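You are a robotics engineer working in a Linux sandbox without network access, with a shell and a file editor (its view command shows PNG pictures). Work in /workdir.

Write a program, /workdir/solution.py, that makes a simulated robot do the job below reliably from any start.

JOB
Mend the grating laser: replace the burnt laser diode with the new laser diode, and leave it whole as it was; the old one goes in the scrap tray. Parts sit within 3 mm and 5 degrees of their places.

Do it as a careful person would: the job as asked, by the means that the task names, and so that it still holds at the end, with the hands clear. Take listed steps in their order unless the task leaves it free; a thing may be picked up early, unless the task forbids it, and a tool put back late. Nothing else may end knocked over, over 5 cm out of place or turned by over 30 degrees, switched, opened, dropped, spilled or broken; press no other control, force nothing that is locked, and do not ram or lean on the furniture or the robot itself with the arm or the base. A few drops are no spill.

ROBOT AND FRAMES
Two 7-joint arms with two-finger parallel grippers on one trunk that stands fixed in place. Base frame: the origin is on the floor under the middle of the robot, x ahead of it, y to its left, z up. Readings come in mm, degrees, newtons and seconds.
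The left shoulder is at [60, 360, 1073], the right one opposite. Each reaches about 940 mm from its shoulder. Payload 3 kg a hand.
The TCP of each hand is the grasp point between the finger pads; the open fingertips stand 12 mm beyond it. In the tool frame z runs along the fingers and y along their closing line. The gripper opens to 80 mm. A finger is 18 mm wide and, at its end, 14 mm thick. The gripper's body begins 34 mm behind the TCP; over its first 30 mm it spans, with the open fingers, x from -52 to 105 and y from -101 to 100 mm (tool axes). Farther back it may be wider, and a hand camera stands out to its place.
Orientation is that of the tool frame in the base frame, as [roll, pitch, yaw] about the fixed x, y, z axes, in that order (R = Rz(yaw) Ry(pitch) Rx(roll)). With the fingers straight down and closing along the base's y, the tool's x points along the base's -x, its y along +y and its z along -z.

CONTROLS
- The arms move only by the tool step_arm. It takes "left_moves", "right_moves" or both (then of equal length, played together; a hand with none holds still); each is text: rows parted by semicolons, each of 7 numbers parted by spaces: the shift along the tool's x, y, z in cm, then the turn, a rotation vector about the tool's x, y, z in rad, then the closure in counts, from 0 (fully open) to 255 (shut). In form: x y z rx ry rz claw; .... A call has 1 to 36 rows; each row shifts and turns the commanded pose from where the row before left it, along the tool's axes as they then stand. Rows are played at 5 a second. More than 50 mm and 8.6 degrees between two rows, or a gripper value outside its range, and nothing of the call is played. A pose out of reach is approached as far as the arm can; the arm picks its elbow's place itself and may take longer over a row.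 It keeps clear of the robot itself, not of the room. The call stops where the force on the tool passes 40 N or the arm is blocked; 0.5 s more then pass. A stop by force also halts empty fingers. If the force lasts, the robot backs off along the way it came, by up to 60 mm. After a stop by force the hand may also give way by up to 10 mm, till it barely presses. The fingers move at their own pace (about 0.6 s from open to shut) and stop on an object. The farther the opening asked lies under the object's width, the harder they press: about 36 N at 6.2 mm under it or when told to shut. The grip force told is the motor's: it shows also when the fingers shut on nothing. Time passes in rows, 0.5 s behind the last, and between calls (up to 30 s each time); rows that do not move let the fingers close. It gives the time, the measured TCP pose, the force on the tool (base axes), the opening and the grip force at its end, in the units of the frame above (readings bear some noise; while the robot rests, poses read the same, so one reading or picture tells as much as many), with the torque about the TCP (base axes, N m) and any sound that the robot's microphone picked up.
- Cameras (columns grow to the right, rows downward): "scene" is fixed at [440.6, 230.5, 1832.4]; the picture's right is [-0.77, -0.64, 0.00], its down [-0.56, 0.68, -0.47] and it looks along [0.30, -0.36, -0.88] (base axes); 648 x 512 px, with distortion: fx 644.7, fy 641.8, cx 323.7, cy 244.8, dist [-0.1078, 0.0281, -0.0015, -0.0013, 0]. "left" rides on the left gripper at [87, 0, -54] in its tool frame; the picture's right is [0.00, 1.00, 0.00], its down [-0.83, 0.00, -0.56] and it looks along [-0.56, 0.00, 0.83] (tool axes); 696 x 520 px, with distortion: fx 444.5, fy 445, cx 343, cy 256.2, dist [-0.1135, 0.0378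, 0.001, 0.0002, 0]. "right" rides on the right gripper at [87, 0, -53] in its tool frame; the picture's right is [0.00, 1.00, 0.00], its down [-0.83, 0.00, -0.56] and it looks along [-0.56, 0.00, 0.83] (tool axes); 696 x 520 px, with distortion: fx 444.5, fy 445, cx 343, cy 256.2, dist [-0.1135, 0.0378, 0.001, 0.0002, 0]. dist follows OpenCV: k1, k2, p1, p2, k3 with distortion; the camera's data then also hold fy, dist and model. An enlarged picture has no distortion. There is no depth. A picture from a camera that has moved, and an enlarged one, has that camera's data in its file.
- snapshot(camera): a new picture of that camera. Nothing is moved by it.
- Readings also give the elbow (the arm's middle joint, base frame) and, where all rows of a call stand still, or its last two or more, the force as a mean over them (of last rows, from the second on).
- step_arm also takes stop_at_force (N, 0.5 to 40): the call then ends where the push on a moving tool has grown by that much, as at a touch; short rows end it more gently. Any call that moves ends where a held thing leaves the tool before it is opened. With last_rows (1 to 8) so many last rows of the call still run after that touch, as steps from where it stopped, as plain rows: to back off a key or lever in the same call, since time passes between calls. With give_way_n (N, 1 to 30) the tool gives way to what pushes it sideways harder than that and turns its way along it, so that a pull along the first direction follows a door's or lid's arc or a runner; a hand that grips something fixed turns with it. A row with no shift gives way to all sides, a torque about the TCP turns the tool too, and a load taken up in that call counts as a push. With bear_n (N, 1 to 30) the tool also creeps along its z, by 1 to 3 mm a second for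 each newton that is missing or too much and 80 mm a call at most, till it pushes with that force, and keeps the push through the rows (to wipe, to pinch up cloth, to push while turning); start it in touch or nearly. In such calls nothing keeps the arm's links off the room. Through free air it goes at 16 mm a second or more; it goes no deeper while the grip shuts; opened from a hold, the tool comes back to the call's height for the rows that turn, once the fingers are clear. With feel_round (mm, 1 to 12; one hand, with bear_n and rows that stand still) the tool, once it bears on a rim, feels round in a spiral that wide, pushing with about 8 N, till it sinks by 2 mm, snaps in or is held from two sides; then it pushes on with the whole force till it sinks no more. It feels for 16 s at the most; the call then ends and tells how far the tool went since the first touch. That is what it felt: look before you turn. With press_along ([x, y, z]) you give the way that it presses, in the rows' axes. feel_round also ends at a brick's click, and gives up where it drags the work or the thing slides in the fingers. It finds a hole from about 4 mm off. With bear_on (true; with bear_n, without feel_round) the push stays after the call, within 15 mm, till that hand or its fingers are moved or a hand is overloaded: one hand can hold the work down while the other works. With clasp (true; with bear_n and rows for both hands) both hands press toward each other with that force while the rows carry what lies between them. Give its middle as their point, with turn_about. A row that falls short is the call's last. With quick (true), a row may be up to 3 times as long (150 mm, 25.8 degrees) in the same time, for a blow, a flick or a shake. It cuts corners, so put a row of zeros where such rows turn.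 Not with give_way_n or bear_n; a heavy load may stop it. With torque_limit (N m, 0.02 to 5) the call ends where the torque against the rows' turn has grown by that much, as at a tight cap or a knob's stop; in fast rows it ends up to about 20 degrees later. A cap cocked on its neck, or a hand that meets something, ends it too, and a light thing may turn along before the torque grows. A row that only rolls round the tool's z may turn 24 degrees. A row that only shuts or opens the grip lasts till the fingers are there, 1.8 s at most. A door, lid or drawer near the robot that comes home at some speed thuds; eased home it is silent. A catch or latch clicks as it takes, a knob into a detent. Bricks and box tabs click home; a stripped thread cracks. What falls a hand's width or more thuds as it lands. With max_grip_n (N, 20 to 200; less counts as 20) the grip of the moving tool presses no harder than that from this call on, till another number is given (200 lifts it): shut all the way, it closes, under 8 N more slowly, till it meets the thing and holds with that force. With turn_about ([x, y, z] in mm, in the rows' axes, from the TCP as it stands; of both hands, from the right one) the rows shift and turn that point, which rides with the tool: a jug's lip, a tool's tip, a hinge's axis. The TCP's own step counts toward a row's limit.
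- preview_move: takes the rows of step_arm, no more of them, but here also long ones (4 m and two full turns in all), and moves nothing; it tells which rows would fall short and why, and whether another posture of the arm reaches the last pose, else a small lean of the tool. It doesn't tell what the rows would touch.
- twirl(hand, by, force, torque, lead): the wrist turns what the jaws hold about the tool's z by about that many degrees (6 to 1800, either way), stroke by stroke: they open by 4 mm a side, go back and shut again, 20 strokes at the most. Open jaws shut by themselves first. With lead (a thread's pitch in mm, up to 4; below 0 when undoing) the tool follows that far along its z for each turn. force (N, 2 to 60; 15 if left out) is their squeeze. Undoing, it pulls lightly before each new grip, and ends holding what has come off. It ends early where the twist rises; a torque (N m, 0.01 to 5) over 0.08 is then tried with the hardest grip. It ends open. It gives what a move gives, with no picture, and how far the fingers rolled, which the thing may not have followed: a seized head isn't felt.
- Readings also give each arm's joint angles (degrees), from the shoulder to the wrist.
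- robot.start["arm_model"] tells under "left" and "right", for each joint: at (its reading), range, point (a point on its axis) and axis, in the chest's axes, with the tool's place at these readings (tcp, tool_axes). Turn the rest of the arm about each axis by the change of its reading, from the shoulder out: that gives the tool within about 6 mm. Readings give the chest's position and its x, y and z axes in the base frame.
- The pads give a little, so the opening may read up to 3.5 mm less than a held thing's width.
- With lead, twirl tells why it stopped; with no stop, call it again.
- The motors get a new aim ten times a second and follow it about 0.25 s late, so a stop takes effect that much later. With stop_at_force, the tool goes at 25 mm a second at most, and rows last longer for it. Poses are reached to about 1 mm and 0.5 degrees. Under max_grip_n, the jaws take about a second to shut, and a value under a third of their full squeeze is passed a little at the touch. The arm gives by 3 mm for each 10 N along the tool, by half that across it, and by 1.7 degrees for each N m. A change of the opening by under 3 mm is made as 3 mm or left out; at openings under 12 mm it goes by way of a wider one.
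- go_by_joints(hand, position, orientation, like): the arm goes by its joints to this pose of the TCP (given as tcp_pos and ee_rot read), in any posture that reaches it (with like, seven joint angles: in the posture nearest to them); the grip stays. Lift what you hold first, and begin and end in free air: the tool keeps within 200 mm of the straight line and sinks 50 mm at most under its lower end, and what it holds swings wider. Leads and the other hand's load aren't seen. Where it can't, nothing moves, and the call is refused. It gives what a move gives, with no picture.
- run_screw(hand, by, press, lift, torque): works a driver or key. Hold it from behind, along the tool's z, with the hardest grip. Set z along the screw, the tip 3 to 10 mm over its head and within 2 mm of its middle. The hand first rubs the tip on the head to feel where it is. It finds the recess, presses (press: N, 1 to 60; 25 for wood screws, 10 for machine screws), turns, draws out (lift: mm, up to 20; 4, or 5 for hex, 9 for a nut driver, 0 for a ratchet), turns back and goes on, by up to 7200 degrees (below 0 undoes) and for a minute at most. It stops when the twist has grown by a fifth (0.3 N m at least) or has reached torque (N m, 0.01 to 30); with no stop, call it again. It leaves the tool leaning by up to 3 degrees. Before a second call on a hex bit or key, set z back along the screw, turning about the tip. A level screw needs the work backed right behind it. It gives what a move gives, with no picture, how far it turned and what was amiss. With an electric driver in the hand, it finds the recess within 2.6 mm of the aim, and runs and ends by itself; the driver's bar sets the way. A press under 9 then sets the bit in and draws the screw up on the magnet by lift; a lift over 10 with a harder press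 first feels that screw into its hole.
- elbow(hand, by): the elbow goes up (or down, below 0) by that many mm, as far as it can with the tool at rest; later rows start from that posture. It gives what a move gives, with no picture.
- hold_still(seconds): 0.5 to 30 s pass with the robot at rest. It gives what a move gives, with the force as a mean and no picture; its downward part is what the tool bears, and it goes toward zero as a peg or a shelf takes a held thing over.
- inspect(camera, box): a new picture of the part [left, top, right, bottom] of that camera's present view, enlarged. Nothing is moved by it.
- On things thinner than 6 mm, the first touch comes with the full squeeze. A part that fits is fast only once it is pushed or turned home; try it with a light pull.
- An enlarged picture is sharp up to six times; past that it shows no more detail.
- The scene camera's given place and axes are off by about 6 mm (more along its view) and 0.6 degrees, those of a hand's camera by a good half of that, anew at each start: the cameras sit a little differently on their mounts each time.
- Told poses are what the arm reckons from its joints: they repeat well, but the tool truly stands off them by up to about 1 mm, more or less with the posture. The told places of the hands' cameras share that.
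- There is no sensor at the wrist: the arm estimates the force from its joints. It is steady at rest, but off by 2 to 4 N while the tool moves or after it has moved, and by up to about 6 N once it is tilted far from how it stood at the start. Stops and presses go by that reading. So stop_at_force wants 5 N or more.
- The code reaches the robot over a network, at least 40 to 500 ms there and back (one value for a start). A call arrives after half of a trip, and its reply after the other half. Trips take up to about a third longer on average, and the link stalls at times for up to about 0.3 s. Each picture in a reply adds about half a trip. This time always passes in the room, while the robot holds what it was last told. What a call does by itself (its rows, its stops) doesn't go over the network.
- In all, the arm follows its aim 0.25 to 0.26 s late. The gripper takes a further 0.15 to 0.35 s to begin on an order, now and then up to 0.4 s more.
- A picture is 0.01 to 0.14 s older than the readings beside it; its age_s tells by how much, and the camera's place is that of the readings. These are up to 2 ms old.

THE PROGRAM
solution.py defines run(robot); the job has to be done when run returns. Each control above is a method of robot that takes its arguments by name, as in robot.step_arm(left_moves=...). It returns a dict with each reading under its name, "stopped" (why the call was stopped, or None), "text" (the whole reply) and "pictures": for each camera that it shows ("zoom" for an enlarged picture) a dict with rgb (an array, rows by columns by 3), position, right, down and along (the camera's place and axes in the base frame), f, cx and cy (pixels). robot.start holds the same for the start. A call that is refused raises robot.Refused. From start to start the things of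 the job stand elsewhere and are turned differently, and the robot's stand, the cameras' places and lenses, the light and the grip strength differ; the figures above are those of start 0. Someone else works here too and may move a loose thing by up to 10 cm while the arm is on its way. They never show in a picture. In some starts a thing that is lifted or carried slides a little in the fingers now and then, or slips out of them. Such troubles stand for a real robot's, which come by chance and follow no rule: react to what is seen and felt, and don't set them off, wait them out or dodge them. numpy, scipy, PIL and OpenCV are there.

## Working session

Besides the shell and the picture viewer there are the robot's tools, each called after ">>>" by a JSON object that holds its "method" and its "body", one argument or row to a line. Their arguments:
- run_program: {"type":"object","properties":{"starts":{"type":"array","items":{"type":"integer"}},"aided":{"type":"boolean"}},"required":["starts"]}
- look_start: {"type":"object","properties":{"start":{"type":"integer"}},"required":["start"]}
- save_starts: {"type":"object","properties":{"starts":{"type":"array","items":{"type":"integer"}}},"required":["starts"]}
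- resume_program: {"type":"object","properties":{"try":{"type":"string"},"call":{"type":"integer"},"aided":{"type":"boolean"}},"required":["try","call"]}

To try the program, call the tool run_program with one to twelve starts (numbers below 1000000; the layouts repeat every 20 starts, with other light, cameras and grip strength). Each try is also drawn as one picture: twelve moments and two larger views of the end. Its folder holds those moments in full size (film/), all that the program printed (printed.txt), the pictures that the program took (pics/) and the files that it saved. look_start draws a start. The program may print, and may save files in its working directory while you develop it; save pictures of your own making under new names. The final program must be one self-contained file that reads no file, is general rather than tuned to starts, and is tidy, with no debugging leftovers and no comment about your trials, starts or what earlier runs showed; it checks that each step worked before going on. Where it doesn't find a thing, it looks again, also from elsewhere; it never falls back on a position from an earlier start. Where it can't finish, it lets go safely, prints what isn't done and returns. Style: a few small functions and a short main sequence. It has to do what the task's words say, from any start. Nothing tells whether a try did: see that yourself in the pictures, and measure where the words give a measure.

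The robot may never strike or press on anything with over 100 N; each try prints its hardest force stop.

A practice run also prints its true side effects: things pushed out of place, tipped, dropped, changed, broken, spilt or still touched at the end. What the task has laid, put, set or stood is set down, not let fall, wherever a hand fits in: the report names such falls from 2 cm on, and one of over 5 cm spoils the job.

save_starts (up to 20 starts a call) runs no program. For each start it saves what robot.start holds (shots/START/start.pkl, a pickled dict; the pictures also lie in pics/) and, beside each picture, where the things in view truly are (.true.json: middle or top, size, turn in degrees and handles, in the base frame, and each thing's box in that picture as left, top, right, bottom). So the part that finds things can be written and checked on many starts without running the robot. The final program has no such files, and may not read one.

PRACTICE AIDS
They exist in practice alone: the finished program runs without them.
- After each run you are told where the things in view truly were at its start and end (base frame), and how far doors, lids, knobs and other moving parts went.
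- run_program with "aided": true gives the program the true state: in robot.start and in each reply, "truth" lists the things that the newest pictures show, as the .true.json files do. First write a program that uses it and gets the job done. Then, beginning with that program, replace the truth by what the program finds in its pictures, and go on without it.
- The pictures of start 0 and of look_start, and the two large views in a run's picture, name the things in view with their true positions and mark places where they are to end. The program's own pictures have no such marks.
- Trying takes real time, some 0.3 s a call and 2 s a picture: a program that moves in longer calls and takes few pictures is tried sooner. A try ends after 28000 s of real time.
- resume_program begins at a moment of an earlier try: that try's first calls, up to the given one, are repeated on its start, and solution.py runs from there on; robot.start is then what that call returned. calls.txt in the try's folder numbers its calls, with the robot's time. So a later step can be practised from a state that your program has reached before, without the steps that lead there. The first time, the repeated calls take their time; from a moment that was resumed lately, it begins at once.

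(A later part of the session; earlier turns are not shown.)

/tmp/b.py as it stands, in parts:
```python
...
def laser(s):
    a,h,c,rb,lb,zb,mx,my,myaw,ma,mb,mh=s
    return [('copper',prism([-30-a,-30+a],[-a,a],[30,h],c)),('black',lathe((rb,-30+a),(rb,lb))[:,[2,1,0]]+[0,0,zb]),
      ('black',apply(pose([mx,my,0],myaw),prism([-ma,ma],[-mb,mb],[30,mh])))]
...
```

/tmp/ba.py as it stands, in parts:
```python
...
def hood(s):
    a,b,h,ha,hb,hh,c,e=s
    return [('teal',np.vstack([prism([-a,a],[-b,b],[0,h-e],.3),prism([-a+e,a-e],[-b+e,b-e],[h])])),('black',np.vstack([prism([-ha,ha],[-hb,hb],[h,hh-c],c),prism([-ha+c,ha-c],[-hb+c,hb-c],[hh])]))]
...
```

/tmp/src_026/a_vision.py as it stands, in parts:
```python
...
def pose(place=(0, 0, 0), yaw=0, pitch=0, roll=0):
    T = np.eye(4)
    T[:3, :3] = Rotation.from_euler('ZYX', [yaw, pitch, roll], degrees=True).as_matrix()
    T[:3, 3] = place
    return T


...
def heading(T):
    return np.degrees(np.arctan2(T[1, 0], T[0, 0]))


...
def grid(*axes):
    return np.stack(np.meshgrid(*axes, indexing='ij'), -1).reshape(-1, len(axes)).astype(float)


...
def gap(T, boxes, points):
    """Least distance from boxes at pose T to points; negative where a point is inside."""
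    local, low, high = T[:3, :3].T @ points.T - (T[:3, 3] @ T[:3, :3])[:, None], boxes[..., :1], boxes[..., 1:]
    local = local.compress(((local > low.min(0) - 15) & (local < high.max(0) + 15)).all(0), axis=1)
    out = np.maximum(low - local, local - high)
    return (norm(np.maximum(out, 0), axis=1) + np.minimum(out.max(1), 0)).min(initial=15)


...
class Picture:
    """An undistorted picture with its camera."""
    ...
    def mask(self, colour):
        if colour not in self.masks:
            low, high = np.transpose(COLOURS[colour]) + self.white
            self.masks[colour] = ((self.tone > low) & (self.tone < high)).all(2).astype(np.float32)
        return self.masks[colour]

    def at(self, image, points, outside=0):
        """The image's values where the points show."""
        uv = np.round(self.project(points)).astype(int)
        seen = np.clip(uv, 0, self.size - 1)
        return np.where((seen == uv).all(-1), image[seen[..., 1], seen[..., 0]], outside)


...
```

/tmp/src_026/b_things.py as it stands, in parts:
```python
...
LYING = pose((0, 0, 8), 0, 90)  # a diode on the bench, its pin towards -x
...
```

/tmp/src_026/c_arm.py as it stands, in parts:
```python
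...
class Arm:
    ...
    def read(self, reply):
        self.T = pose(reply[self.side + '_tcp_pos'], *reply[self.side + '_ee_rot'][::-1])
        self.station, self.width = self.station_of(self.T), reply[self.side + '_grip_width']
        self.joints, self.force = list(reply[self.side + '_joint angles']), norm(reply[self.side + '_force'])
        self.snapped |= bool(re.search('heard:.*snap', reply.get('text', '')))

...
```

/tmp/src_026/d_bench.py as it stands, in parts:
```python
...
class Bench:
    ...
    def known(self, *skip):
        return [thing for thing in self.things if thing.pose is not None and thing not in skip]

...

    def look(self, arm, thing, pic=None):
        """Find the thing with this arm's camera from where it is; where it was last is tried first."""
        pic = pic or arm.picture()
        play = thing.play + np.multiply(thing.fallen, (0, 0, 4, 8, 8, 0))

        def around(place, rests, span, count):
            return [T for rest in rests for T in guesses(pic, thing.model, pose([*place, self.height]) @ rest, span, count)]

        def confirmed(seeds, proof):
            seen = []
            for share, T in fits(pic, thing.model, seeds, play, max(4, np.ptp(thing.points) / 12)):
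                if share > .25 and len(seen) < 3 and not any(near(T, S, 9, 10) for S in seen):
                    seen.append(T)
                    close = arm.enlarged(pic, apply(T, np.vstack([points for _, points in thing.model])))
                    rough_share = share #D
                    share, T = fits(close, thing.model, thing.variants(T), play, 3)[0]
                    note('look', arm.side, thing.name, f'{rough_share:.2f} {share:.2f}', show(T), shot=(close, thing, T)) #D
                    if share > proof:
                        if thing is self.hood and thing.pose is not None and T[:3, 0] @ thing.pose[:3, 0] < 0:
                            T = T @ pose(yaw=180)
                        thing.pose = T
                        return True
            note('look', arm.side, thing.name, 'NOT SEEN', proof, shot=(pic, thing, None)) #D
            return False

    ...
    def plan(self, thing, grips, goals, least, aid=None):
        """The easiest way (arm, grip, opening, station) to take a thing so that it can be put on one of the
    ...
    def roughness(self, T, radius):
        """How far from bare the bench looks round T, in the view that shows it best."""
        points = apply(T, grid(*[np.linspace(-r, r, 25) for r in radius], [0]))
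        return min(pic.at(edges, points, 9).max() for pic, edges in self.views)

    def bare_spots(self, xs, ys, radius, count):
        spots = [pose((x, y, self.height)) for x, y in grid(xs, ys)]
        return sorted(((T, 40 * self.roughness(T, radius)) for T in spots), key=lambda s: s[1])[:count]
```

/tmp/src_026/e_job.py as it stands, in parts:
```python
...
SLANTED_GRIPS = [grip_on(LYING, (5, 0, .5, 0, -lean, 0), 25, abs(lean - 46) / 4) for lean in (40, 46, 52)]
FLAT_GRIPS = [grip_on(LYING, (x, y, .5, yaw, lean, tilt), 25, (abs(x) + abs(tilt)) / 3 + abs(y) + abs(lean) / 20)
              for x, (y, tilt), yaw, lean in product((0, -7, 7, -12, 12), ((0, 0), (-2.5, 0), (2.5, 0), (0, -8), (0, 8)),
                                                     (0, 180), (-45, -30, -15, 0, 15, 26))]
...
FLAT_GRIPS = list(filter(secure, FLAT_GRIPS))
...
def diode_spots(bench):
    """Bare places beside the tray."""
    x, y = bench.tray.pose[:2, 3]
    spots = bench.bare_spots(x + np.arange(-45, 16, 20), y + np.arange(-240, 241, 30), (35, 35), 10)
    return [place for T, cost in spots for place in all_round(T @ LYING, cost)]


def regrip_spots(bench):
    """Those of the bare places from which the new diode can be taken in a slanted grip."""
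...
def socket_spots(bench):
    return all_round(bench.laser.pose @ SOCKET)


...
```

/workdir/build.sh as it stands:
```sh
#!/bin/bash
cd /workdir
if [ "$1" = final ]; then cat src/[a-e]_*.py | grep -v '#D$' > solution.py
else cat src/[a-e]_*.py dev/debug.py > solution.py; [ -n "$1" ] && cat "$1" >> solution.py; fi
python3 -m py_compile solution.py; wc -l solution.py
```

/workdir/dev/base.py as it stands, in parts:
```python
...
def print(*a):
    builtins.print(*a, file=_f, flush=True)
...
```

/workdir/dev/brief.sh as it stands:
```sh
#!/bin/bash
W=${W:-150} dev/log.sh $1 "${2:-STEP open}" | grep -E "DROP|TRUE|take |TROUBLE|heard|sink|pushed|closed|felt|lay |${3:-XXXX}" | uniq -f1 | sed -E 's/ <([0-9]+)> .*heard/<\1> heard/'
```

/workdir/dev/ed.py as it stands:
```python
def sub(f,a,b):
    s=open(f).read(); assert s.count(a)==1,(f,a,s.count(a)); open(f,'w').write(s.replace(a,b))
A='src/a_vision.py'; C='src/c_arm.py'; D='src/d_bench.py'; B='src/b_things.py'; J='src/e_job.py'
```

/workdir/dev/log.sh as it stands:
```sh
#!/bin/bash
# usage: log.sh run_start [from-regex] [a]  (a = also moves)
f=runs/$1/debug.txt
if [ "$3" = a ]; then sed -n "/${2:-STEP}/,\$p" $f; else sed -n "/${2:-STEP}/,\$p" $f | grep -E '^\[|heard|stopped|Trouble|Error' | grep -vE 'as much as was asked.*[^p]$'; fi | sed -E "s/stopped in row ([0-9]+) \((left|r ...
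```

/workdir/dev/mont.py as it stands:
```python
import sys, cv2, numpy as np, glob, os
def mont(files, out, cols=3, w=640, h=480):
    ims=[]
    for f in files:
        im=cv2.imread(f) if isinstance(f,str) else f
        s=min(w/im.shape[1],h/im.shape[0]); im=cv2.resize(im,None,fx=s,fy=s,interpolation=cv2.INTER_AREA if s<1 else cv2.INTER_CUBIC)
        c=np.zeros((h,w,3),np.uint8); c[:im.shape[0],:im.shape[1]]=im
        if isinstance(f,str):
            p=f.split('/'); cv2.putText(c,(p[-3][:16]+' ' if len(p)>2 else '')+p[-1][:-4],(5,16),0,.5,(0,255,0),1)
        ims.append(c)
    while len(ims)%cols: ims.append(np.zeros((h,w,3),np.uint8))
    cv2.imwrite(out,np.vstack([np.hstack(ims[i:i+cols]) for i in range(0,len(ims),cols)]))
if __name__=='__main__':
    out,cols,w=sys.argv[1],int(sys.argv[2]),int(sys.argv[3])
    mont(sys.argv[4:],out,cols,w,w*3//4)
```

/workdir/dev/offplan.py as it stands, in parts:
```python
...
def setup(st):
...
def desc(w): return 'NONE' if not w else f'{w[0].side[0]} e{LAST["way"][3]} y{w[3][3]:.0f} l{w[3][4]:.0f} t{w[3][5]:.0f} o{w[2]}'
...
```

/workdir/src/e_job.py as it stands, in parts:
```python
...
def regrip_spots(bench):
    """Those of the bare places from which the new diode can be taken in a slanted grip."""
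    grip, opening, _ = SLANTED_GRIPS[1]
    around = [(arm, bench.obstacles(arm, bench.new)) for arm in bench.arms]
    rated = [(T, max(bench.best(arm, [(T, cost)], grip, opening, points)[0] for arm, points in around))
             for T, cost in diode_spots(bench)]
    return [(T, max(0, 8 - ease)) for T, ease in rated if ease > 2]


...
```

>>> {"method": "run_program", "body": {
  "starts": [47,48,49,50,51,52,53],
  "aided": true
}}

```text
start 47: the program ran to its end; ended at 402 s after 197 calls; force stops 0; side effects: none; picture: runs/027_start47/film.png
truly, at the start (base frame, mm): grating laser middle [799.0, -126.0, 895.0], turned -86.0 degrees; laser hood middle [797.0, -126.0, 932.0], turned -86.0 degrees; new laser diode middle [892.0, -66.0, 878.0], turned 29.0 degrees; ecdl scrap top [660.0, -131.0, 874.0], turned 92.0 degrees; scrap tray middle [660.0, -131.0, 881.0], turned 92.0 degrees; white lint-free cloth middle [832.0, -348.0, 871.0], its own corners [[715.0, -479.0, 874.0], [954.0, -467.0, 871.0], [944.0, -225.0, 871.0], [705.0, -237.0, 871.0]], 100% lying open; diode holder middle [690.0, -32.0, 879.0], turned -90.0 degrees; ball driver middle [747.0, 163.0, 881.0], turned 80.0 degrees
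truly, at the end (base frame, mm): grating laser middle [798.0, -126.0, 895.0], turned -86.0 degrees; laser hood middle [797.0, -127.0, 932.0], turned -86.0 degrees; new laser diode middle [795.0, -97.0, 924.0], turned -135.0 degrees; burnt laser diode middle [665.0, -130.0, 882.0], turned -94.0 degrees; ecdl scrap top [660.0, -131.0, 874.0], turned 92.0 degrees; scrap tray middle [660.0, -131.0, 881.0], turned 92.0 degrees; white lint-free cloth middle [831.0, -348.0, 871.0], its own corners [[716.0, -479.0, 874.0], [954.0, -466.0, 871.0], [943.0, -225.0, 871.0], [704.0, -238.0, 871.0]], 100% lying open
truly, parts that move: top tool cabinet drawer slides from 0 (shut) to 445 (open) mm: 0 at the start, 0 to 0 on the way, 0 at the end; second tool cabinet drawer slides from 0 (shut) to 445 (open) mm: 0 at the start, 0 to 0 on the way, 0 at the end; top optics cabinet drawer slides from 0 (shut) to 445 (open) mm: 0 at the start, 0 to 0 on the way, 0 at the end; third tool cabinet drawer slides from 0 (shut) to 445 (open) mm: 0 at the start, 0 to 0 on the way, 0 at the end
close_laser: the hood left the fingers
The laser is mended.

start 48: the program ran to its end; ended at 359 s after 170 calls; force stops 0; side effects: none; picture: runs/027_start48/film.png
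truly, at the start (base frame, mm): grating laser middle [758.0, 10.0, 895.0], turned -92.0 degrees; laser hood middle [757.0, 10.0, 932.0], turned -92.0 degrees; new laser diode middle [768.0, 155.0, 878.0], turned 73.0 degrees; ecdl scrap top [641.0, 15.0, 874.0], turned -90.0 degrees; ball driver middle [697.0, 313.0, 881.0], turned 80.0 degrees; diode holder middle [640.0, 118.0, 879.0], turned -90.0 degrees; scrap tray middle [641.0, 15.0, 881.0], turned -90.0 degrees; white lint-free cloth middle [782.0, -198.0, 871.0], its own corners [[665.0, -329.0, 874.0], [904.0, -317.0, 871.0], [894.0, -75.0, 871.0], [655.0, -87.0, 871.0]], 100% lying open; cap middle [1020.0, 300.0, 999.0], turned 0.0 degrees
truly, at the end (base frame, mm): grating laser middle [758.0, 10.0, 895.0], turned -92.0 degrees; laser hood middle [757.0, 10.0, 932.0], turned -92.0 degrees; new laser diode middle [759.0, 40.0, 924.0], turned 90.0 degrees; burnt laser diode middle [645.0, 18.0, 882.0], turned -84.0 degrees; ecdl scrap top [641.0, 15.0, 874.0], turned -90.0 degrees; scrap tray middle [641.0, 15.0, 881.0], turned -90.0 degrees; white lint-free cloth middle [782.0, -198.0, 871.0], its own corners [[665.0, -329.0, 874.0], [904.0, -317.0, 871.0], [894.0, -75.0, 871.0], [655.0, -87.0, 871.0]], 100% lying open; ball driver middle [697.0, 313.0, 881.0], turned 80.0 degrees
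truly, parts that move: top tool cabinet drawer slides from 0 (shut) to 445 (open) mm: 0 at the start, 0 to 0 on the way, 0 at the end; second tool cabinet drawer slides from 0 (shut) to 445 (open) mm: 0 at the start, 0 to 0 on the way, 0 at the end; top optics cabinet drawer slides from 0 (shut) to 445 (open) mm: 0 at the start, 0 to 0 on the way, 0 at the end; second optics cabinet drawer slides from 0 (shut) to 445 (open) mm: 0 at the start, 0 to 0 on the way, 0 at the end
The laser is mended.

start 49: the program ran to its end; ended at 395 s after 161 calls; force stops 0; side effects: none; picture: runs/027_start49/film.png
truly, at the start (base frame, mm): grating laser middle [775.0, 12.0, 895.0], turned -94.0 degrees; laser hood middle [774.0, 12.0, 932.0], turned -94.0 degrees; new laser diode middle [700.0, 155.0, 878.0], turned 37.0 degrees; ecdl scrap top [621.0, -12.0, 874.0], turned -165.0 degrees; ball driver middle [647.0, 313.0, 881.0], turned 80.0 degrees; diode holder middle [590.0, 118.0, 879.0], turned -90.0 degrees; scrap tray middle [621.0, -12.0, 881.0], turned -165.0 degrees; cap middle [970.0, 300.0, 999.0], turned 0.0 degrees; white lint-free cloth middle [732.0, -198.0, 871.0], its own corners [[615.0, -329.0, 874.0], [854.0, -317.0, 871.0], [844.0, -75.0, 871.0], [605.0, -87.0, 871.0]], 100% lying open; lab bottle middle [970.0, 300.0, 938.0], turned 0.0 degrees
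truly, at the end (base frame, mm): grating laser middle [776.0, 12.0, 895.0], turned -94.0 degrees; laser hood middle [774.0, -197.0, 909.0], turned -94.0 degrees; new laser diode middle [700.0, 155.0, 878.0], turned 37.0 degrees; burnt laser diode middle [620.0, -11.0, 882.0], turned 153.0 degrees; ecdl scrap top [621.0, -12.0, 874.0], turned -165.0 degrees; ball driver middle [647.0, 313.0, 881.0], turned 80.0 degrees; diode holder middle [590.0, 118.0, 879.0], turned -90.0 degrees; scrap tray middle [621.0, -12.0, 881.0], turned -165.0 degrees
truly, parts that move: top tool cabinet drawer slides from 0 (shut) to 445 (open) mm: 0 at the start, 0 to 0 on the way, 0 at the end; second tool cabinet drawer slides from 0 (shut) to 445 (open) mm: 0 at the start, 0 to 0 on the way, 0 at the end; top optics cabinet drawer slides from 0 (shut) to 445 (open) mm: 0 at the start, 0 to 0 on the way, 0 at the end
open_laser: the hood left the fingers
fit_new_diode: the new diode is out of reach
fit_new_diode: the new diode is out of reach
fit_new_diode: the new diode is out of reach
fit_new_diode: the new diode is out of reach
fit_new_diode: the new diode is out of reach
fit_new_diode: the new diode is out of reach
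Not done: fitting the new diode, putting the hood back

start 50: the program ran to its end; ended at 329 s after 169 calls; force stops 0; side effects: none; picture: runs/027_start50/film.png
truly, at the start (base frame, mm): grating laser middle [756.0, 15.0, 895.0], turned -147.0 degrees; laser hood middle [755.0, 17.0, 932.0], turned -147.0 degrees; new laser diode middle [670.0, 145.0, 878.0], turned 97.0 degrees; ecdl scrap top [591.0, 15.0, 874.0], turned -90.0 degrees; ball driver middle [647.0, 313.0, 881.0], turned 80.0 degrees; scrap tray middle [591.0, 15.0, 881.0], turned -90.0 degrees; diode holder middle [615.0, 122.0, 879.0], turned -90.0 degrees; white lint-free cloth middle [732.0, -198.0, 871.0], its own corners [[615.0, -329.0, 874.0], [854.0, -317.0, 871.0], [844.0, -75.0, 871.0], [605.0, -87.0, 871.0]], 100% lying open; top tool cabinet drawer middle [732.0, -140.0, 744.0], slid to 0.0 (shut 0.0, open 445.0)
truly, at the end (base frame, mm): grating laser middle [756.0, 15.0, 895.0], turned -147.0 degrees; laser hood middle [756.0, 17.0, 932.0], turned -147.0 degrees; new laser diode middle [782.0, 31.0, 924.0], turned 71.0 degrees; burnt laser diode middle [594.0, 13.0, 882.0], turned 132.0 degrees; ecdl scrap top [591.0, 15.0, 874.0], turned -90.0 degrees; white lint-free cloth middle [732.0, -198.0, 871.0], its own corners [[615.0, -329.0, 874.0], [854.0, -317.0, 871.0], [844.0, -75.0, 871.0], [605.0, -87.0, 871.0]], 100% lying open; scrap tray middle [591.0, 15.0, 881.0], turned -90.0 degrees; ball driver middle [647.0, 313.0, 881.0], turned 80.0 degrees
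truly, parts that move: top tool cabinet drawer slides from 0 (shut) to 445 (open) mm: 0 at the start, 0 to 0 on the way, 0 at the end; second tool cabinet drawer slides from 0 (shut) to 445 (open) mm: 0 at the start, 0 to 0 on the way, 0 at the end; top optics cabinet drawer slides from 0 (shut) to 445 (open) mm: 0 at the start, 0 to 0 on the way, 0 at the end; second optics cabinet drawer slides from 0 (shut) to 445 (open) mm: 0 at the start, 0 to 0 on the way, 0 at the end
The laser is mended.

start 51: the program ran to its end; ended at 341 s after 172 calls; force stops 0; side effects: none; picture: runs/027_start51/film.png
truly, at the start (base frame, mm): grating laser middle [766.0, 10.0, 895.0], turned -97.0 degrees; laser hood middle [765.0, 10.0, 932.0], turned -97.0 degrees; new laser diode middle [656.0, 16.0, 878.0], turned -22.0 degrees; ecdl scrap top [573.0, 30.0, 874.0], turned 140.0 degrees; ball driver middle [647.0, 313.0, 881.0], turned 80.0 degrees; white lint-free cloth middle [732.0, -198.0, 871.0], its own corners [[615.0, -329.0, 874.0], [854.0, -317.0, 871.0], [844.0, -75.0, 871.0], [605.0, -87.0, 871.0]], 100% lying open; diode holder middle [590.0, 118.0, 879.0], turned -90.0 degrees; scrap tray middle [573.0, 30.0, 881.0], turned 140.0 degrees; cap middle [970.0, 300.0, 999.0], turned 0.0 degrees; laser leaflet middle [969.0, -86.0, 1003.0], turned -94.0 degrees
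truly, at the end (base frame, mm): grating laser middle [765.0, 8.0, 895.0], turned -97.0 degrees; laser hood middle [764.0, 8.0, 932.0], turned -97.0 degrees; new laser diode middle [769.0, 38.0, 924.0], turned -172.0 degrees; burnt laser diode middle [577.0, 33.0, 882.0], turned 146.0 degrees; ecdl scrap top [573.0, 30.0, 874.0], turned 140.0 degrees; white lint-free cloth middle [732.0, -198.0, 871.0], its own corners [[615.0, -329.0, 874.0], [854.0, -317.0, 871.0], [844.0, -75.0, 871.0], [605.0, -87.0, 871.0]], 100% lying open; scrap tray middle [573.0, 30.0, 881.0], turned 140.0 degrees; ball driver middle [647.0, 313.0, 881.0], turned 80.0 degrees
truly, parts that move: top tool cabinet drawer slides from 0 (shut) to 445 (open) mm: 0 at the start, 0 to 0 on the way, 0 at the end; second tool cabinet drawer slides from 0 (shut) to 445 (open) mm: 0 at the start, 0 to 0 on the way, 0 at the end; third tool cabinet drawer slides from 0 (shut) to 445 (open) mm: 0 at the start, 0 to 0 on the way, 0 at the end
The laser is mended.

start 52: the program ran to its end; ended at 463 s after 237 calls; force stops 0; side effects: none; picture: runs/027_start52/film.png
truly, at the start (base frame, mm): grating laser middle [756.0, -47.0, 895.0], turned -75.0 degrees; laser hood middle [755.0, -47.0, 932.0], turned -75.0 degrees; new laser diode middle [656.0, -93.0, 878.0], turned 153.0 degrees; ecdl scrap top [591.0, -85.0, 874.0], turned -90.0 degrees; ball driver middle [647.0, 213.0, 881.0], turned 80.0 degrees; diode holder middle [590.0, 18.0, 879.0], turned -90.0 degrees; white lint-free cloth middle [732.0, -298.0, 871.0], its own corners [[615.0, -429.0, 874.0], [854.0, -417.0, 871.0], [844.0, -175.0, 871.0], [605.0, -187.0, 871.0]], 100% lying open; scrap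 tray middle [591.0, -85.0, 881.0], turned -90.0 degrees; laser leaflet middle [983.0, -192.0, 1003.0], turned -89.0 degrees
truly, at the end (base frame, mm): grating laser middle [756.0, -47.0, 895.0], turned -75.0 degrees; laser hood middle [755.0, -47.0, 932.0], turned -75.0 degrees; new laser diode middle [748.0, -18.0, 924.0], turned 171.0 degrees; burnt laser diode middle [589.0, -84.0, 882.0], turned 48.0 degrees; ecdl scrap top [591.0, -85.0, 874.0], turned -90.0 degrees; scrap tray middle [591.0, -85.0, 881.0], turned -90.0 degrees; white lint-free cloth middle [732.0, -298.0, 871.0], its own corners [[616.0, -429.0, 874.0], [854.0, -417.0, 871.0], [844.0, -175.0, 871.0], [605.0, -187.0, 871.0]], 100% lying open; diode holder middle [590.0, 18.0, 879.0], turned -90.0 degrees
truly, parts that move: top tool cabinet drawer slides from 0 (shut) to 445 (open) mm: 0 at the start, 0 to 0 on the way, 0 at the end; second tool cabinet drawer slides from 0 (shut) to 445 (open) mm: 0 at the start, 0 to 0 on the way, 0 at the end; third tool cabinet drawer slides from 0 (shut) to 445 (open) mm: 0 at the start, 0 to 0 on the way, 0 at the end
scrap_burnt_diode: the burnt diode left the fingers
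fit_new_diode: the new diode left the fingers
close_laser: the hood left the fingers
The laser is mended.

start 53: the program ran to its end; ended at 357 s after 171 calls; force stops 0; side effects: none; picture: runs/027_start53/film.png
truly, at the start (base frame, mm): grating laser middle [761.0, 71.0, 895.0], turned -90.0 degrees; laser hood middle [760.0, 71.0, 932.0], turned -90.0 degrees; new laser diode middle [615.0, 124.0, 878.0], turned -37.0 degrees; ecdl scrap top [635.0, 49.0, 874.0], turned -174.0 degrees; ball driver middle [647.0, 363.0, 881.0], turned 80.0 degrees; diode holder middle [583.0, 151.0, 879.0], turned -70.0 degrees; white lint-free cloth middle [732.0, -148.0, 871.0], its own corners [[615.0, -279.0, 874.0], [854.0, -267.0, 871.0], [844.0, -25.0, 871.0], [605.0, -37.0, 871.0]], 100% lying open; scrap tray middle [635.0, 49.0, 881.0], turned -174.0 degrees; laser leaflet middle [967.0, -33.0, 1003.0], turned -90.0 degrees; cap middle [970.0, 350.0, 999.0], turned 0.0 degrees
truly, at the end (base frame, mm): grating laser middle [761.0, 71.0, 895.0], turned -90.0 degrees; laser hood middle [760.0, 71.0, 932.0], turned -90.0 degrees; new laser diode middle [762.0, 101.0, 924.0], turned 66.0 degrees; burnt laser diode middle [637.0, 49.0, 882.0], turned 144.0 degrees; ecdl scrap top [635.0, 49.0, 874.0], turned -174.0 degrees; ball driver middle [647.0, 363.0, 881.0], turned 80.0 degrees; white lint-free cloth middle [732.0, -148.0, 871.0], its own corners [[616.0, -279.0, 874.0], [854.0, -267.0, 871.0], [844.0, -26.0, 871.0], [605.0, -38.0, 871.0]], 100% lying open; scrap tray middle [635.0, 49.0, 881.0], turned -174.0 degrees
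truly, parts that move: top tool cabinet drawer slides from 0 (shut) to 445 (open) mm: 0 at the start, 0 to 0 on the way, 0 at the end; second tool cabinet drawer slides from 0 (shut) to 445 (open) mm: 0 at the start, 0 to 0 on the way, 0 at the end; third tool cabinet drawer slides from 0 (shut) to 445 (open) mm: 0 at the start, 0 to 0 on the way, 0 at the end
The laser is mended.
```

```bash
cd /workdir; W=170 dev/log.sh 027_start49 "STEP survey" | grep -v "scrap tray\|burnt" | head -60; grep PREVIEW runs/027_start49/debug.txt | head -3
```

```text
[0] STEP survey 0 
[3] pads right 0.86 [-4.3 -3.5 7.7] 
[4] pads left 0.93 [4. -2.4 0.8] 
[6] look right hood 0.98 0.73 [770.9 13.6 895.5] yaw 86.9 z [-0.002, -0.008, 1.0] ERR [-3.2 1.3 2. ] ty -94.0 s00
[11] look right diode holder 0.66 0.88 [586.4 120.8 872. ] yaw 90.4 ERR [-3.6 2.8 2. ] ty -90.0 s02
[12] look right new diode 0.45 0.68 [747. 51.6 910.1] yaw -92.3 z [-0.041, -0.999, -0.0] ERR [47.2 -98.4 32.1] ty 37.0 tilt 89 s03
[13] STEP open_laser 0 
[15] look right hood 0.96 0.72 [770.7 13.3 895.8] yaw 86.8 z [-0.002, -0.007, 1.0] ERR [-3.4 1.1 2.3] ty -94.0 s04
[16] way hood right 7.4 [770.5 12.8 970.2 86.9 20.4 -0.1] 32 22 
[19] look right hood 0.92 0.92 [775.9 11.3 892.8] yaw 86.7 z [0.002, 0.006, 1.0] ERR [2. -0.4 -0.7] ty -94.0 s05
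[20] way hood right 7.6 [776.1 11.8 967.2 86.7 19.7 0.1] 32 21 
[24] take hood short 0.0 width 13.8 
[25] grip hood 0.62 [-0.2 -0.5 -0.1] yaw 0.3 z [-0.009, -0.005, 1.0] ERR [2.3 -1. -1.7] ty -94.0 s06
[27] carry hood 12.3 [775.4 -198. 944.7 86.6 19.5 -0.3] 
 <28> r t 62.6 n 13 [775.2 -170.8 981.4] [-179.7 19.9 -93.2] F [-0.5 1. 0.6] w 0.0 J [4 37 9 81 16 58 -84] stopped in row 9 (right hand): the held thing left the tool; th
[28] TROUBLE the hood left the fingers 
[30] STEP open_laser 1 
[32] look right hood 0.64 0.67 [763.8 -114.5 869.7] yaw -93.5 z [-0.008, -0.017, 1.0] ERR [0.5 2.8 -0.8] ty -94.0 s07
[33] way hood right 9.9 [763.2 -115.7 941.7 86.5 1. -0.4] 32 26 
[35] look right hood 0.89 0.88 [764.7 -119.2 870.5] yaw -93.6 z [0.004, -0.003, 1.0] ERR [1.8 -1.3 0. ] ty -94.0 s08
[36] way hood right 12.7 [765. -119.4 942.5 86.4 0.1 0.3] 32 26 
[40] take hood short 0.2 width 13.8 
[41] grip hood 0.60 [0.5 -0.1 -0.3] yaw 0.1 z [-0.001, -0.006, 1.0] ERR [1.7 -0.9 -0.3] ty -94.0 s09
[43] carry hood 12.7 [775.6 -199. 944. 86.3 -0.1 -0.4] 
[45] grip hood 0.66 [0.4 -0.3 -2.6] yaw 0.2 z [0.001, 0.002, 1.0] ERR [1.5 -0.7 -0.4] ty -94.0 s10
[47] lay hood short -1.3 
[53] look right laser 0.27 0.20 [789.5 28.1 872.6] yaw 74.7 ERR [14.5 16.1 2.6] ty -94.0 s11
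[53] look right laser NOT SEEN 0.36 s12
[54] look right laser 0.87 0.86 [773.2 15.9 870.9] yaw -93.6 ERR [-1.8 3.9 0.9] ty -94.0 s13
[54] seat [4.5 3.3 21.9] yaw -179.5 
[58] look right laser 0.87 0.86 [773.3 16. 870.8] yaw -93.6 ERR [-1.7 4. 0.8] ty -94.0 s15
[61] look right laser 0.86 0.86 [773.5 16.1 870.6] yaw -93.6 ERR [-1.5 4.1 0.6] ty -94.0 s17
[70] look left laser 0.58 0.47 [775.6 11.3 869.1] yaw -93.9 ERR [0.6 -0.7 -0.9] ty -94.0 s19
[79] hold right 3.3 [752.1 4.8 914. 76.1 43. 0. ] short 1.0 
 <81> l t 192.9 n 15 [776.2 49.5 964.3] [179.9 43.9 99.5] F [1. -0.8 -0.6] w 14.8 J [14 41 5 82 51 48 -96] heard: pop
[99] STEP fit_new_diode 0 
[99] in socket new diode [-8.3 -31.3 -17.7] 
[104] look right laser 0.95 0.93 [774.5 16.9 870. ] yaw -93.5 ERR [-1.5 4.9 -0. ] ty -94.0 s24
[105] look right new diode NOT SEEN 0.47 s25
[106] look right new diode 0.47 1.00 [700.6 155.6 879.1] yaw -53.3 z [0.597, -0.802, 0.0] ERR [-2.4 4.6 1.1] ty 37.0 tilt 89 s26
[110] look left new diode 1.00 0.99 [702.9 150.8 878.2] yaw -54.2 z [0.585, -0.811, 0.0] ERR [-0.1 -0.1 0.2] ty 37.0 tilt 89 s27
[110] TROUBLE the new diode is out of reach 
[111] STEP fit_new_diode 1 
[111] in socket new diode [-99.3 -79.7 -50.5] 
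[114] look right laser 0.95 0.93 [774.5 16.3 870.3] yaw -93.5 ERR [-1.5 4.3 0.3] ty -94.0 s28
[116] look right new diode 0.50 0.99 [701.3 155.6 878.8] yaw -53.3 z [0.598, -0.801, 0.0] ERR [-1.7 4.6 0.8] ty 37.0 tilt 89 s29
[120] look left new diode 1.00 0.99 [702.8 150.9 878.1] yaw -54.2 z [0.584, -0.811, 0.0] ERR [-0.1 -0. 0.1] ty 37.0 tilt 89 s30
[120] TROUBLE the new diode is out of reach 
[121] STEP fit_new_diode 2 
[121] in socket new diode [-100. -79.8 -50.9] 
[124] look right laser 0.92 0.94 [773.8 15.9 870.6] yaw -93.6 ERR [-2.2 3.9 0.6] ty -94.0 s31
[126] look right new diode 0.53 0.96 [701.6 156.7 877.9] yaw -53.2 z [0.599, -0.801, 0.0] ERR [-1.3 5.7 -0.1] ty 37.0 tilt 89 s32
[130] look left new diode 0.99 1.00 [702.7 150.8 877.8] yaw -54.2 z [0.585, -0.811, 0.0] ERR [-0.2 -0.2 -0.2] ty 37.0 tilt 89 s33
[130] TROUBLE the new diode is out of reach 
[131] STEP fit_new_diode 3 
[131] in socket new diode [-100.2 -79.4 -51.5] 
[134] look right laser 0.92 0.94 [774.2 16.7 870.5] yaw -93.5 ERR [-1.8 4.7 0.5] ty -94.0 s34
[136] look right new diode 0.60 0.99 [701.1 156.4 878.7] yaw -53.4 z [0.596, -0.803, 0.0] ERR [-1.9 5.4 0.7] ty 37.0 tilt 89 s35
[140] look left new diode 0.99 1.00 [702.7 150.7 877.9] yaw -54.2 z [0.584, -0.812, 0.0] ERR [-0.2 -0.2 -0.1] ty 37.0 tilt 89 s36
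[140] TROUBLE the new diode is out of reach 
```

```bash
cd /workdir; export OMP_NUM_THREADS=1 OPENBLAS_NUM_THREADS=1; ls runs/027_start49/pics | head -30; cat dev/offplan.py | head -40; python3 dev/mont.py /tmp/m.png 3 520 runs/027_start49/shot0{03,12,25,27}.jpg $(ls runs/027_start49/pics/*left.png | sed -n '3p') $(ls runs/027_start49/pics/*right.png | sed -n '4p')
```

```text
000_left.json
000_left.png
000_right.json
000_right.png
000_scene.json
000_scene.png
004_right.json
004_right.png
005_left.json
005_left.png
006_right.json
006_right.png
007_zoom.json
007_zoom.png
012_right.json
012_right.png
013_zoom.json
013_zoom.png
014_zoom.json
014_zoom.png
015_zoom.json
015_zoom.png
017_left.json
017_left.png
018_right.json
018_right.png
019_zoom.json
019_zoom.png
025_right.json
025_right.png
exec(open('/workdir/dev/vis.py').read())
np.set_printoptions(precision=0)
VERB[0]=False
def place(arm,st,w=80):
    arm.station=np.array(st,float); arm.T=tool(st); arm.width=w
def setup(st):
    rb=Fake(st); b=Bench(rb); Tr=truth(st); P=lambda n,z:pose([*Tr[n]['centre'][:2],z],Tr[n]['yaw']) if n in Tr else None
    b.laser.pose=P('grating laser',870); b.hood.pose=b.laser.pose@pose((0,0,24)); b.tray.pose=P('scrap tray',870); b.holder.pose=P('diode holder',870)
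    b.centre=b.laser.pose[:3,3]-(50,0,0)
    for a in b.arms: place(a,b.post(a,'lookout'))
    ly=b.laser.pose[1,3]
    b.roughness=lambda T,r: 0.02 if T[1,3]<ly-100 else .3
    if 'ball driver' in Tr:
        b.clutter=apply(P('ball driver',870),shell([[(-85,-15),(-11,11),(20,24)]]))
    return b,Tr
LAST={}
def note(*a,shot=None): LAST[a[0]]=a
def desc(w): return 'NONE' if not w else f'{w[0].side[0]} e{LAST["way"][3]} y{w[3][3]:.0f} l{w[3][4]:.0f} t{w[3][5]:.0f} o{w[2]}'
def check(b,D,tag):
    t=time.time()
    spots=hood_spots(b); w=b.plan(b.hood,HOOD_GRIPS,spots,-9); out=f'{tag:2} hood {desc(w)}'
    b.hood.pose=b.best(w[0],spots,w[1],30,b.obstacles(w[0],b.hood),b.hood)[2] if w else spots[0][0]
    b.burnt.pose=b.laser.pose@SOCKET
    places={arm:hold_spots(b,b.other(arm)) for arm in b.arms}
    w=b.plan(b.burnt,SLANTED_GRIPS,tray_spots(b),-9,lambda arm,st: best_hold(b,arm,st,places[arm])[0])
    if w:
        e,h=best_hold(b,w[0],w[3],places[w[0]])
        pts=np.vstack([hand_points(tool(raised(w[3],z)),15) for z in range(-12,31,6)])
        out+=f' | burnt {desc(w)} hold e{e:.1f} y{h[3]:.0f} l{h[4]:.0f} {apply(inv(b.laser.pose),h[:3])[:2]} gap {gap(tool(h),np.vstack([HAND,fingers(0)]),pts):.0f} {time.time()-t:.0f}s'
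    else: out+=f' | NO PULL {[len(p) for p in places.values()]}'
    b.burnt.pose=None
    for T in D:
        b.new.pose=T; w=b.plan(b.new,SLANTED_GRIPS,socket_spots(b),4)
        if w: out+=f' | direct {desc(w)}'
        else:
            sp=regrip_spots(b); w=b.plan(b.new,FLAT_GRIPS,sp,-9); out+=f' | stage {desc(w)}'
    print(out,f'{time.time()-t:.0f}s',flush=True)
if __name__=='__main__':
  for st in map(int,sys.argv[1:]) if sys.argv[1:] else range(20):
    b,Tr=setup(st); d=Tr['new laser diode']
```

View /tmp/m.png

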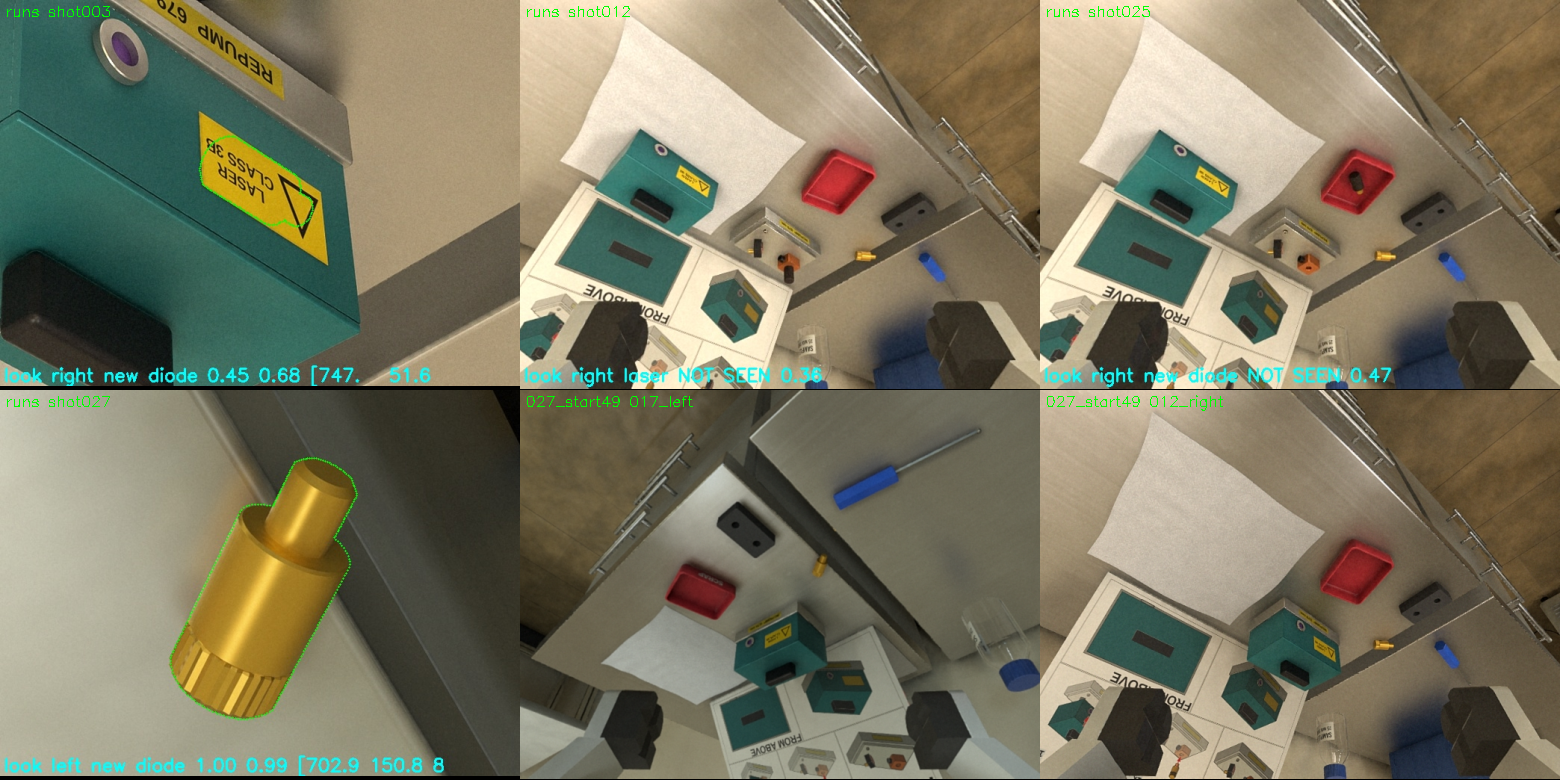

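```bash
cd /workdir; export OMP_NUM_THREADS=1 OPENBLAS_NUM_THREADS=1; cat > dev/replay.py <<'E'
exec(open('/workdir/dev/offplan.py').read().split("if __name__")[0])
np.set_printoptions(precision=1)
def load(f):
    d=json.load(open(f[:-4]+'.json')); d['rgb']=cv2.imread(f)[:,:,::-1].copy(); return d
def views(b,run):
    """survey views: the lookout pictures of a run"""
    del b.roughness; b.clutter=np.zeros((0,3)); b.views=[]
    cells = b.centre + grid(range(-300, 300, 6), range(-500, 500, 6), [12])
    pads={m[0]:np.array(m[1].split(),float) for m in re.findall(r'pads (\w+) \S+ \[(.*?)\]',open(f'/workdir/runs/{run}/debug.txt').read())}
    for side in ('right','left'):
        fs=sorted(glob.glob(f'/workdir/runs/{run}/pics/0[0-3]*_{side}.png'))[1:]
        w=Picture(load(fs[0])).white
        ax=np.array([[0,1,0],[-.8307,0,-.5567],[-.5567,0,.8307]])
        f=fs[2] if side=='right' else fs[1]
        pic=Picture(load(f),w,ax@pads[side])
        smooth = cv2.GaussianBlur(pic.tone, (0, 0), 1.5)
        b.views.append((pic, norm(cv2.morphologyEx(smooth, cv2.MORPH_GRADIENT, np.ones((3, 3))), axis=2)))
        c=cells[pic.at(pic.mask('blue'), cells) > 0] + (0, 0, 12); b.clutter=np.vstack([b.clutter,c])
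E
cat > /tmp/t1.py <<'E'
exec(open('/workdir/dev/replay.py').read())
b,Tr=setup(9); views(b,'027_start49')
print(len(b.clutter), b.clutter.min(0), b.clutter.max(0))
b.hood.pose=pose((775,-198,870),86); b.new.pose=pose((703,151,878),-54,90); b.laser.pose=pose((774,16,870),-93.5)
print([(T[:2,3],round(c,1)) for T,c in diode_spots(b)[::30]])
print(desc(b.plan(b.new,SLANTED_GRIPS,socket_spots(b),4)),desc(b.plan(b.new,SLANTED_GRIPS,socket_spots(b),-9)))
sp=regrip_spots(b); print(len(sp),[(T[:2,3],round(heading(T@inv(LYING))),round(c,1)) for T,c in sp][:10]); print(desc(b.plan(b.new,FLAT_GRIPS,sp,-9)))
E
python3 /tmp/t1.py
```

```text
130 [623. 226. 894.] [905. 508. 894.]
[(array([ 596., -132.]), np.float32(8.2)), (array([ 616., -132.]), np.float32(8.6)), (array([ 576., -102.]), np.float32(8.9)), (array([ 616., -162.]), np.float32(9.0)), (array([ 636., -252.]), np.float32(9.1)), (array([ 596., -102.]), np.float32(9.1)), (array([ 576., -132.]), np.float32(9.2)), (array([ 636., -132.]), np.float32(9.2)), (array([ 636., -162.]), np.float32(9.3)), (array([ 636., -222.]), np.float32(9.4))]
NONE NONE
0 []
NONE
```

```bash
cd /workdir; export OMP_NUM_THREADS=1 OPENBLAS_NUM_THREADS=1; python3 - <<'E'
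exec(open('dev/ed.py').read())
sub(D,"""        spots = [pose((x, y, self.height)) for x, y in grid(xs, ys)]
        return sorted(((T, 40 * self.roughness(T, radius)) for T in spots), key=lambda s: s[1])[:count]
""",'''        """The barest places of a grid, as (pose, cost)."""
        spots = [pose((x, y, self.height)) for x, y in grid(xs, ys)]
        costs = 40 * np.array([self.roughness(T, radius) for T in spots])
        return [(spots[i], costs[i] - costs.min()) for i in costs.argsort()[:count]]
''')
sub(J,"""    return [(T, max(0, 8 - ease)) for T, ease in rated if ease > 2]
""","""    good = min(8, max(ease for _, ease in rated))
    return [(T, max(0, good - ease)) for T, ease in rated if ease > good - 6]
""")
sub(D,"if share > proof:","if share > proof and not self.on_hood(thing, T):")
sub(D,"""    def look(self, arm""",'''    def on_hood(self, thing, T):
        """Whether what looks like the thing at T is only a label on the hood."""
        return self.hood in self.known(thing) and gap(self.hood.pose, self.hood.boxes, T[None, :3, 3]) < 4

    def look(self, arm''')
E
python3 /tmp/t1.py; for s in 47 48 50 51 52 53; do echo == $s; dev/brief.sh 027_start$s | grep -E "sink|felt|pushed|closed|lay|TROUBLE" | cut -c1-60 | tr '\n' '|'; echo; done; grep -h "left the tool" runs/027*/debug.txt | cut -c1-60,120-200
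```

```text
130 [623. 226. 894.] [905. 508. 894.]
[(array([ 596., -132.]), np.float32(0.0)), (array([ 616., -132.]), np.float32(0.4)), (array([ 576., -102.]), np.float32(0.7)), (array([ 616., -162.]), np.float32(0.8)), (array([ 636., -252.]), np.float32(0.9)), (array([ 596., -102.]), np.float32(0.9)), (array([ 576., -132.]), np.float32(1.0)), (array([ 636., -132.]), np.float32(1.0)), (array([ 636., -162.]), np.float32(1.0)), (array([ 636., -222.]), np.float32(1.1))]
NONE NONE
128 [(array([ 596., -132.]), 0, np.float64(5.1)), (array([ 596., -132.]), 12, np.float64(5.2)), (array([ 596., -132.]), 36, np.float64(5.1)), (array([ 596., -132.]), 48, np.float64(2.2)), (array([ 596., -132.]), 60, np.float64(5.8)), (array([ 596., -132.]), 120, np.float64(2.0)), (array([ 596., -132.]), 132, np.float64(5.2)), (array([ 596., -132.]), 144, np.float64(4.7)), (array([ 596., -132.]), 168, np.float64(5.3)), (array([ 596., -132.]), 180, np.float64(1.3))]
l e9.6 y-54 l-0 t0 o25
== 47
[36] lay hood short -0.4 |[82] lay burnt diode short -0.4 |[115] lay new diode short 1.4 |[136] sink new diode short 9.3 [-0.3 -0.1 9.3 0.1 -0. 0.1] |[138] felt [0.5 2. 4.7 1.1 -0.6 0.1] |[140] pushed False [0.4 2.4 4.2 0.7 1.1 -0.7] |[144] pushed True [-1.6 -1.5 -1.2 -0.3 -0.6 0.3] |[169] TROUBLE the hood left the fingers |[192] sink hood short 0.3 [0.1 0.1 0.3 -0. -0. -0.1] |[195] closed [-0.1 0.6 -0. ] yaw 0.0 z [0.002, -0.001, 1.0] |
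== 48
[33] lay hood short -0.1 |[78] lay burnt diode short 0.2 |[112] lay new diode short 0.5 |[132] sink new diode short 7.5 [0.5 -0.4 7.5 -0.1 -0.1 0.1] |[134] pushed True [0.4 0.1 0.2 -0.8 0.9 0.9] |[163] sink hood short 5.8 [-0.7 1.1 5.8 0.2 -0.2 -0.1] |[165] felt [-1. -2.3 -0.2 0.6 0.4 -0.3] |[168] closed [-0.8 -0.2 -0. ] yaw 0.3 z [-0.007, -0.004, 1.0|
== 50
[31] lay hood short -1.7 |[79] lay burnt diode short -2.3 |[113] lay new diode short -0.5 |[133] sink new diode short 9.5 [0.1 -0. 9.5 0.2 0.3 -0.1] |[135] felt [0.8 0.2 5.5 1.1 1.1 -1.3] |[137] pushed True [0.4 -0.4 -0.3 -0.4 0.7 0.5] |[164] sink hood short 0.4 [-0.7 -0.1 0.4 -0.2 -0. 0. ] |[167] closed [-1.3 0.3 0.2] yaw -0.1 z [0.001, -0.001, 1.0] |
== 51
[31] lay hood short -2.8 |[79] lay burnt diode short 0.3 |[116] lay new diode short -2.0 |[137] sink new diode short 5.6 [0.6 0.4 5.6 -0.4 0.1 0.5] |[139] pushed True [-0.3 0.4 0.5 0.4 1.5 -0.6] |[165] sink hood short 4.7 [0.1 0.1 4.7 0.3 -0.1 0. ] |[167] felt [-1.9 -2.4 -1. -0.7 0.5 -0.3] |[170] closed [-2.2 0.5 0. ] yaw -0.4 z [-0.002, 0.008, 1.0] |
== 52
[32] lay hood short -0.4 |[70] TROUBLE the burnt diode left the fingers |[112] lay burnt diode short -2.1 |[146] lay new diode short 0.1 |[159] TROUBLE the new diode left the fingers |[181] sink new diode short 9.5 [-1.2 -0.4 9.5 -0.2 -0.1 0.2]|[183] felt [-1.7 0. 4.5 1.2 0.7 -1.2] |[185] pushed True [-0.8 0.4 -0.5 0.7 1.1 -0.5] |[207] TROUBLE the hood left the fingers |[232] sink hood short -0.0 [0.5 0.2 -0. -0.2 -0.2 -0.1] |[235] closed [-0.1 -0.6 0.1] yaw -0.1 z [0.004, 0.002, 1.0] |
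== 53
[33] lay hood short 0.7 |[77] lay burnt diode short -1.7 |[114] lay new diode short 0.7 |[134] sink new diode short 6.0 [-0.5 0.1 6. -0.1 0.2 0. ] |[136] pushed True [0.1 -0.5 -0.1 -0.4 0.5 0.3] |[166] sink hood short 1.3 [0.2 -0.4 1.3 -0.1 -0. 0.2] |[169] closed [0.3 -0.4 -1.3] yaw 0.2 z [0.003, -0.002, 1.0] |
    <169> r t 340.3 n 16 [ 814.2 -331.2 1025.4] [179.9  19.5 -95]  stopped in row 5 (right hand): the held thing left the tool; the commanded
    <28> r t 62.6 n 13 [ 775.2 -170.8  981.4] [-179.7   19.98 -84]  stopped in row 9 (right hand): the held thing left the tool; the commande
    <65> l t 123.1 n 15 [748.9  -8.8 964.4] [179.9  50.1  9451 -104]  stopped in row 15 (left hand): the held thing left the tool; the comman
    <159> r t 310.5 n 5 [ 567.6 -231.   905.9] [-180.   -39.-18]  stopped in row 5 (right hand): the held thing left the tool; the commanded 
    <207> r t 396.6 n 5 [ 771.9 -276.5  964.4] [-179.5   10.64 -94]  stopped in row 5 (right hand): the held thing left the tool; the command
```

```bash
cd /workdir; ./build.sh; rm -rf /tmp/src_027; cp -r src /tmp/src_027
```

```text
1236 solution.py
```

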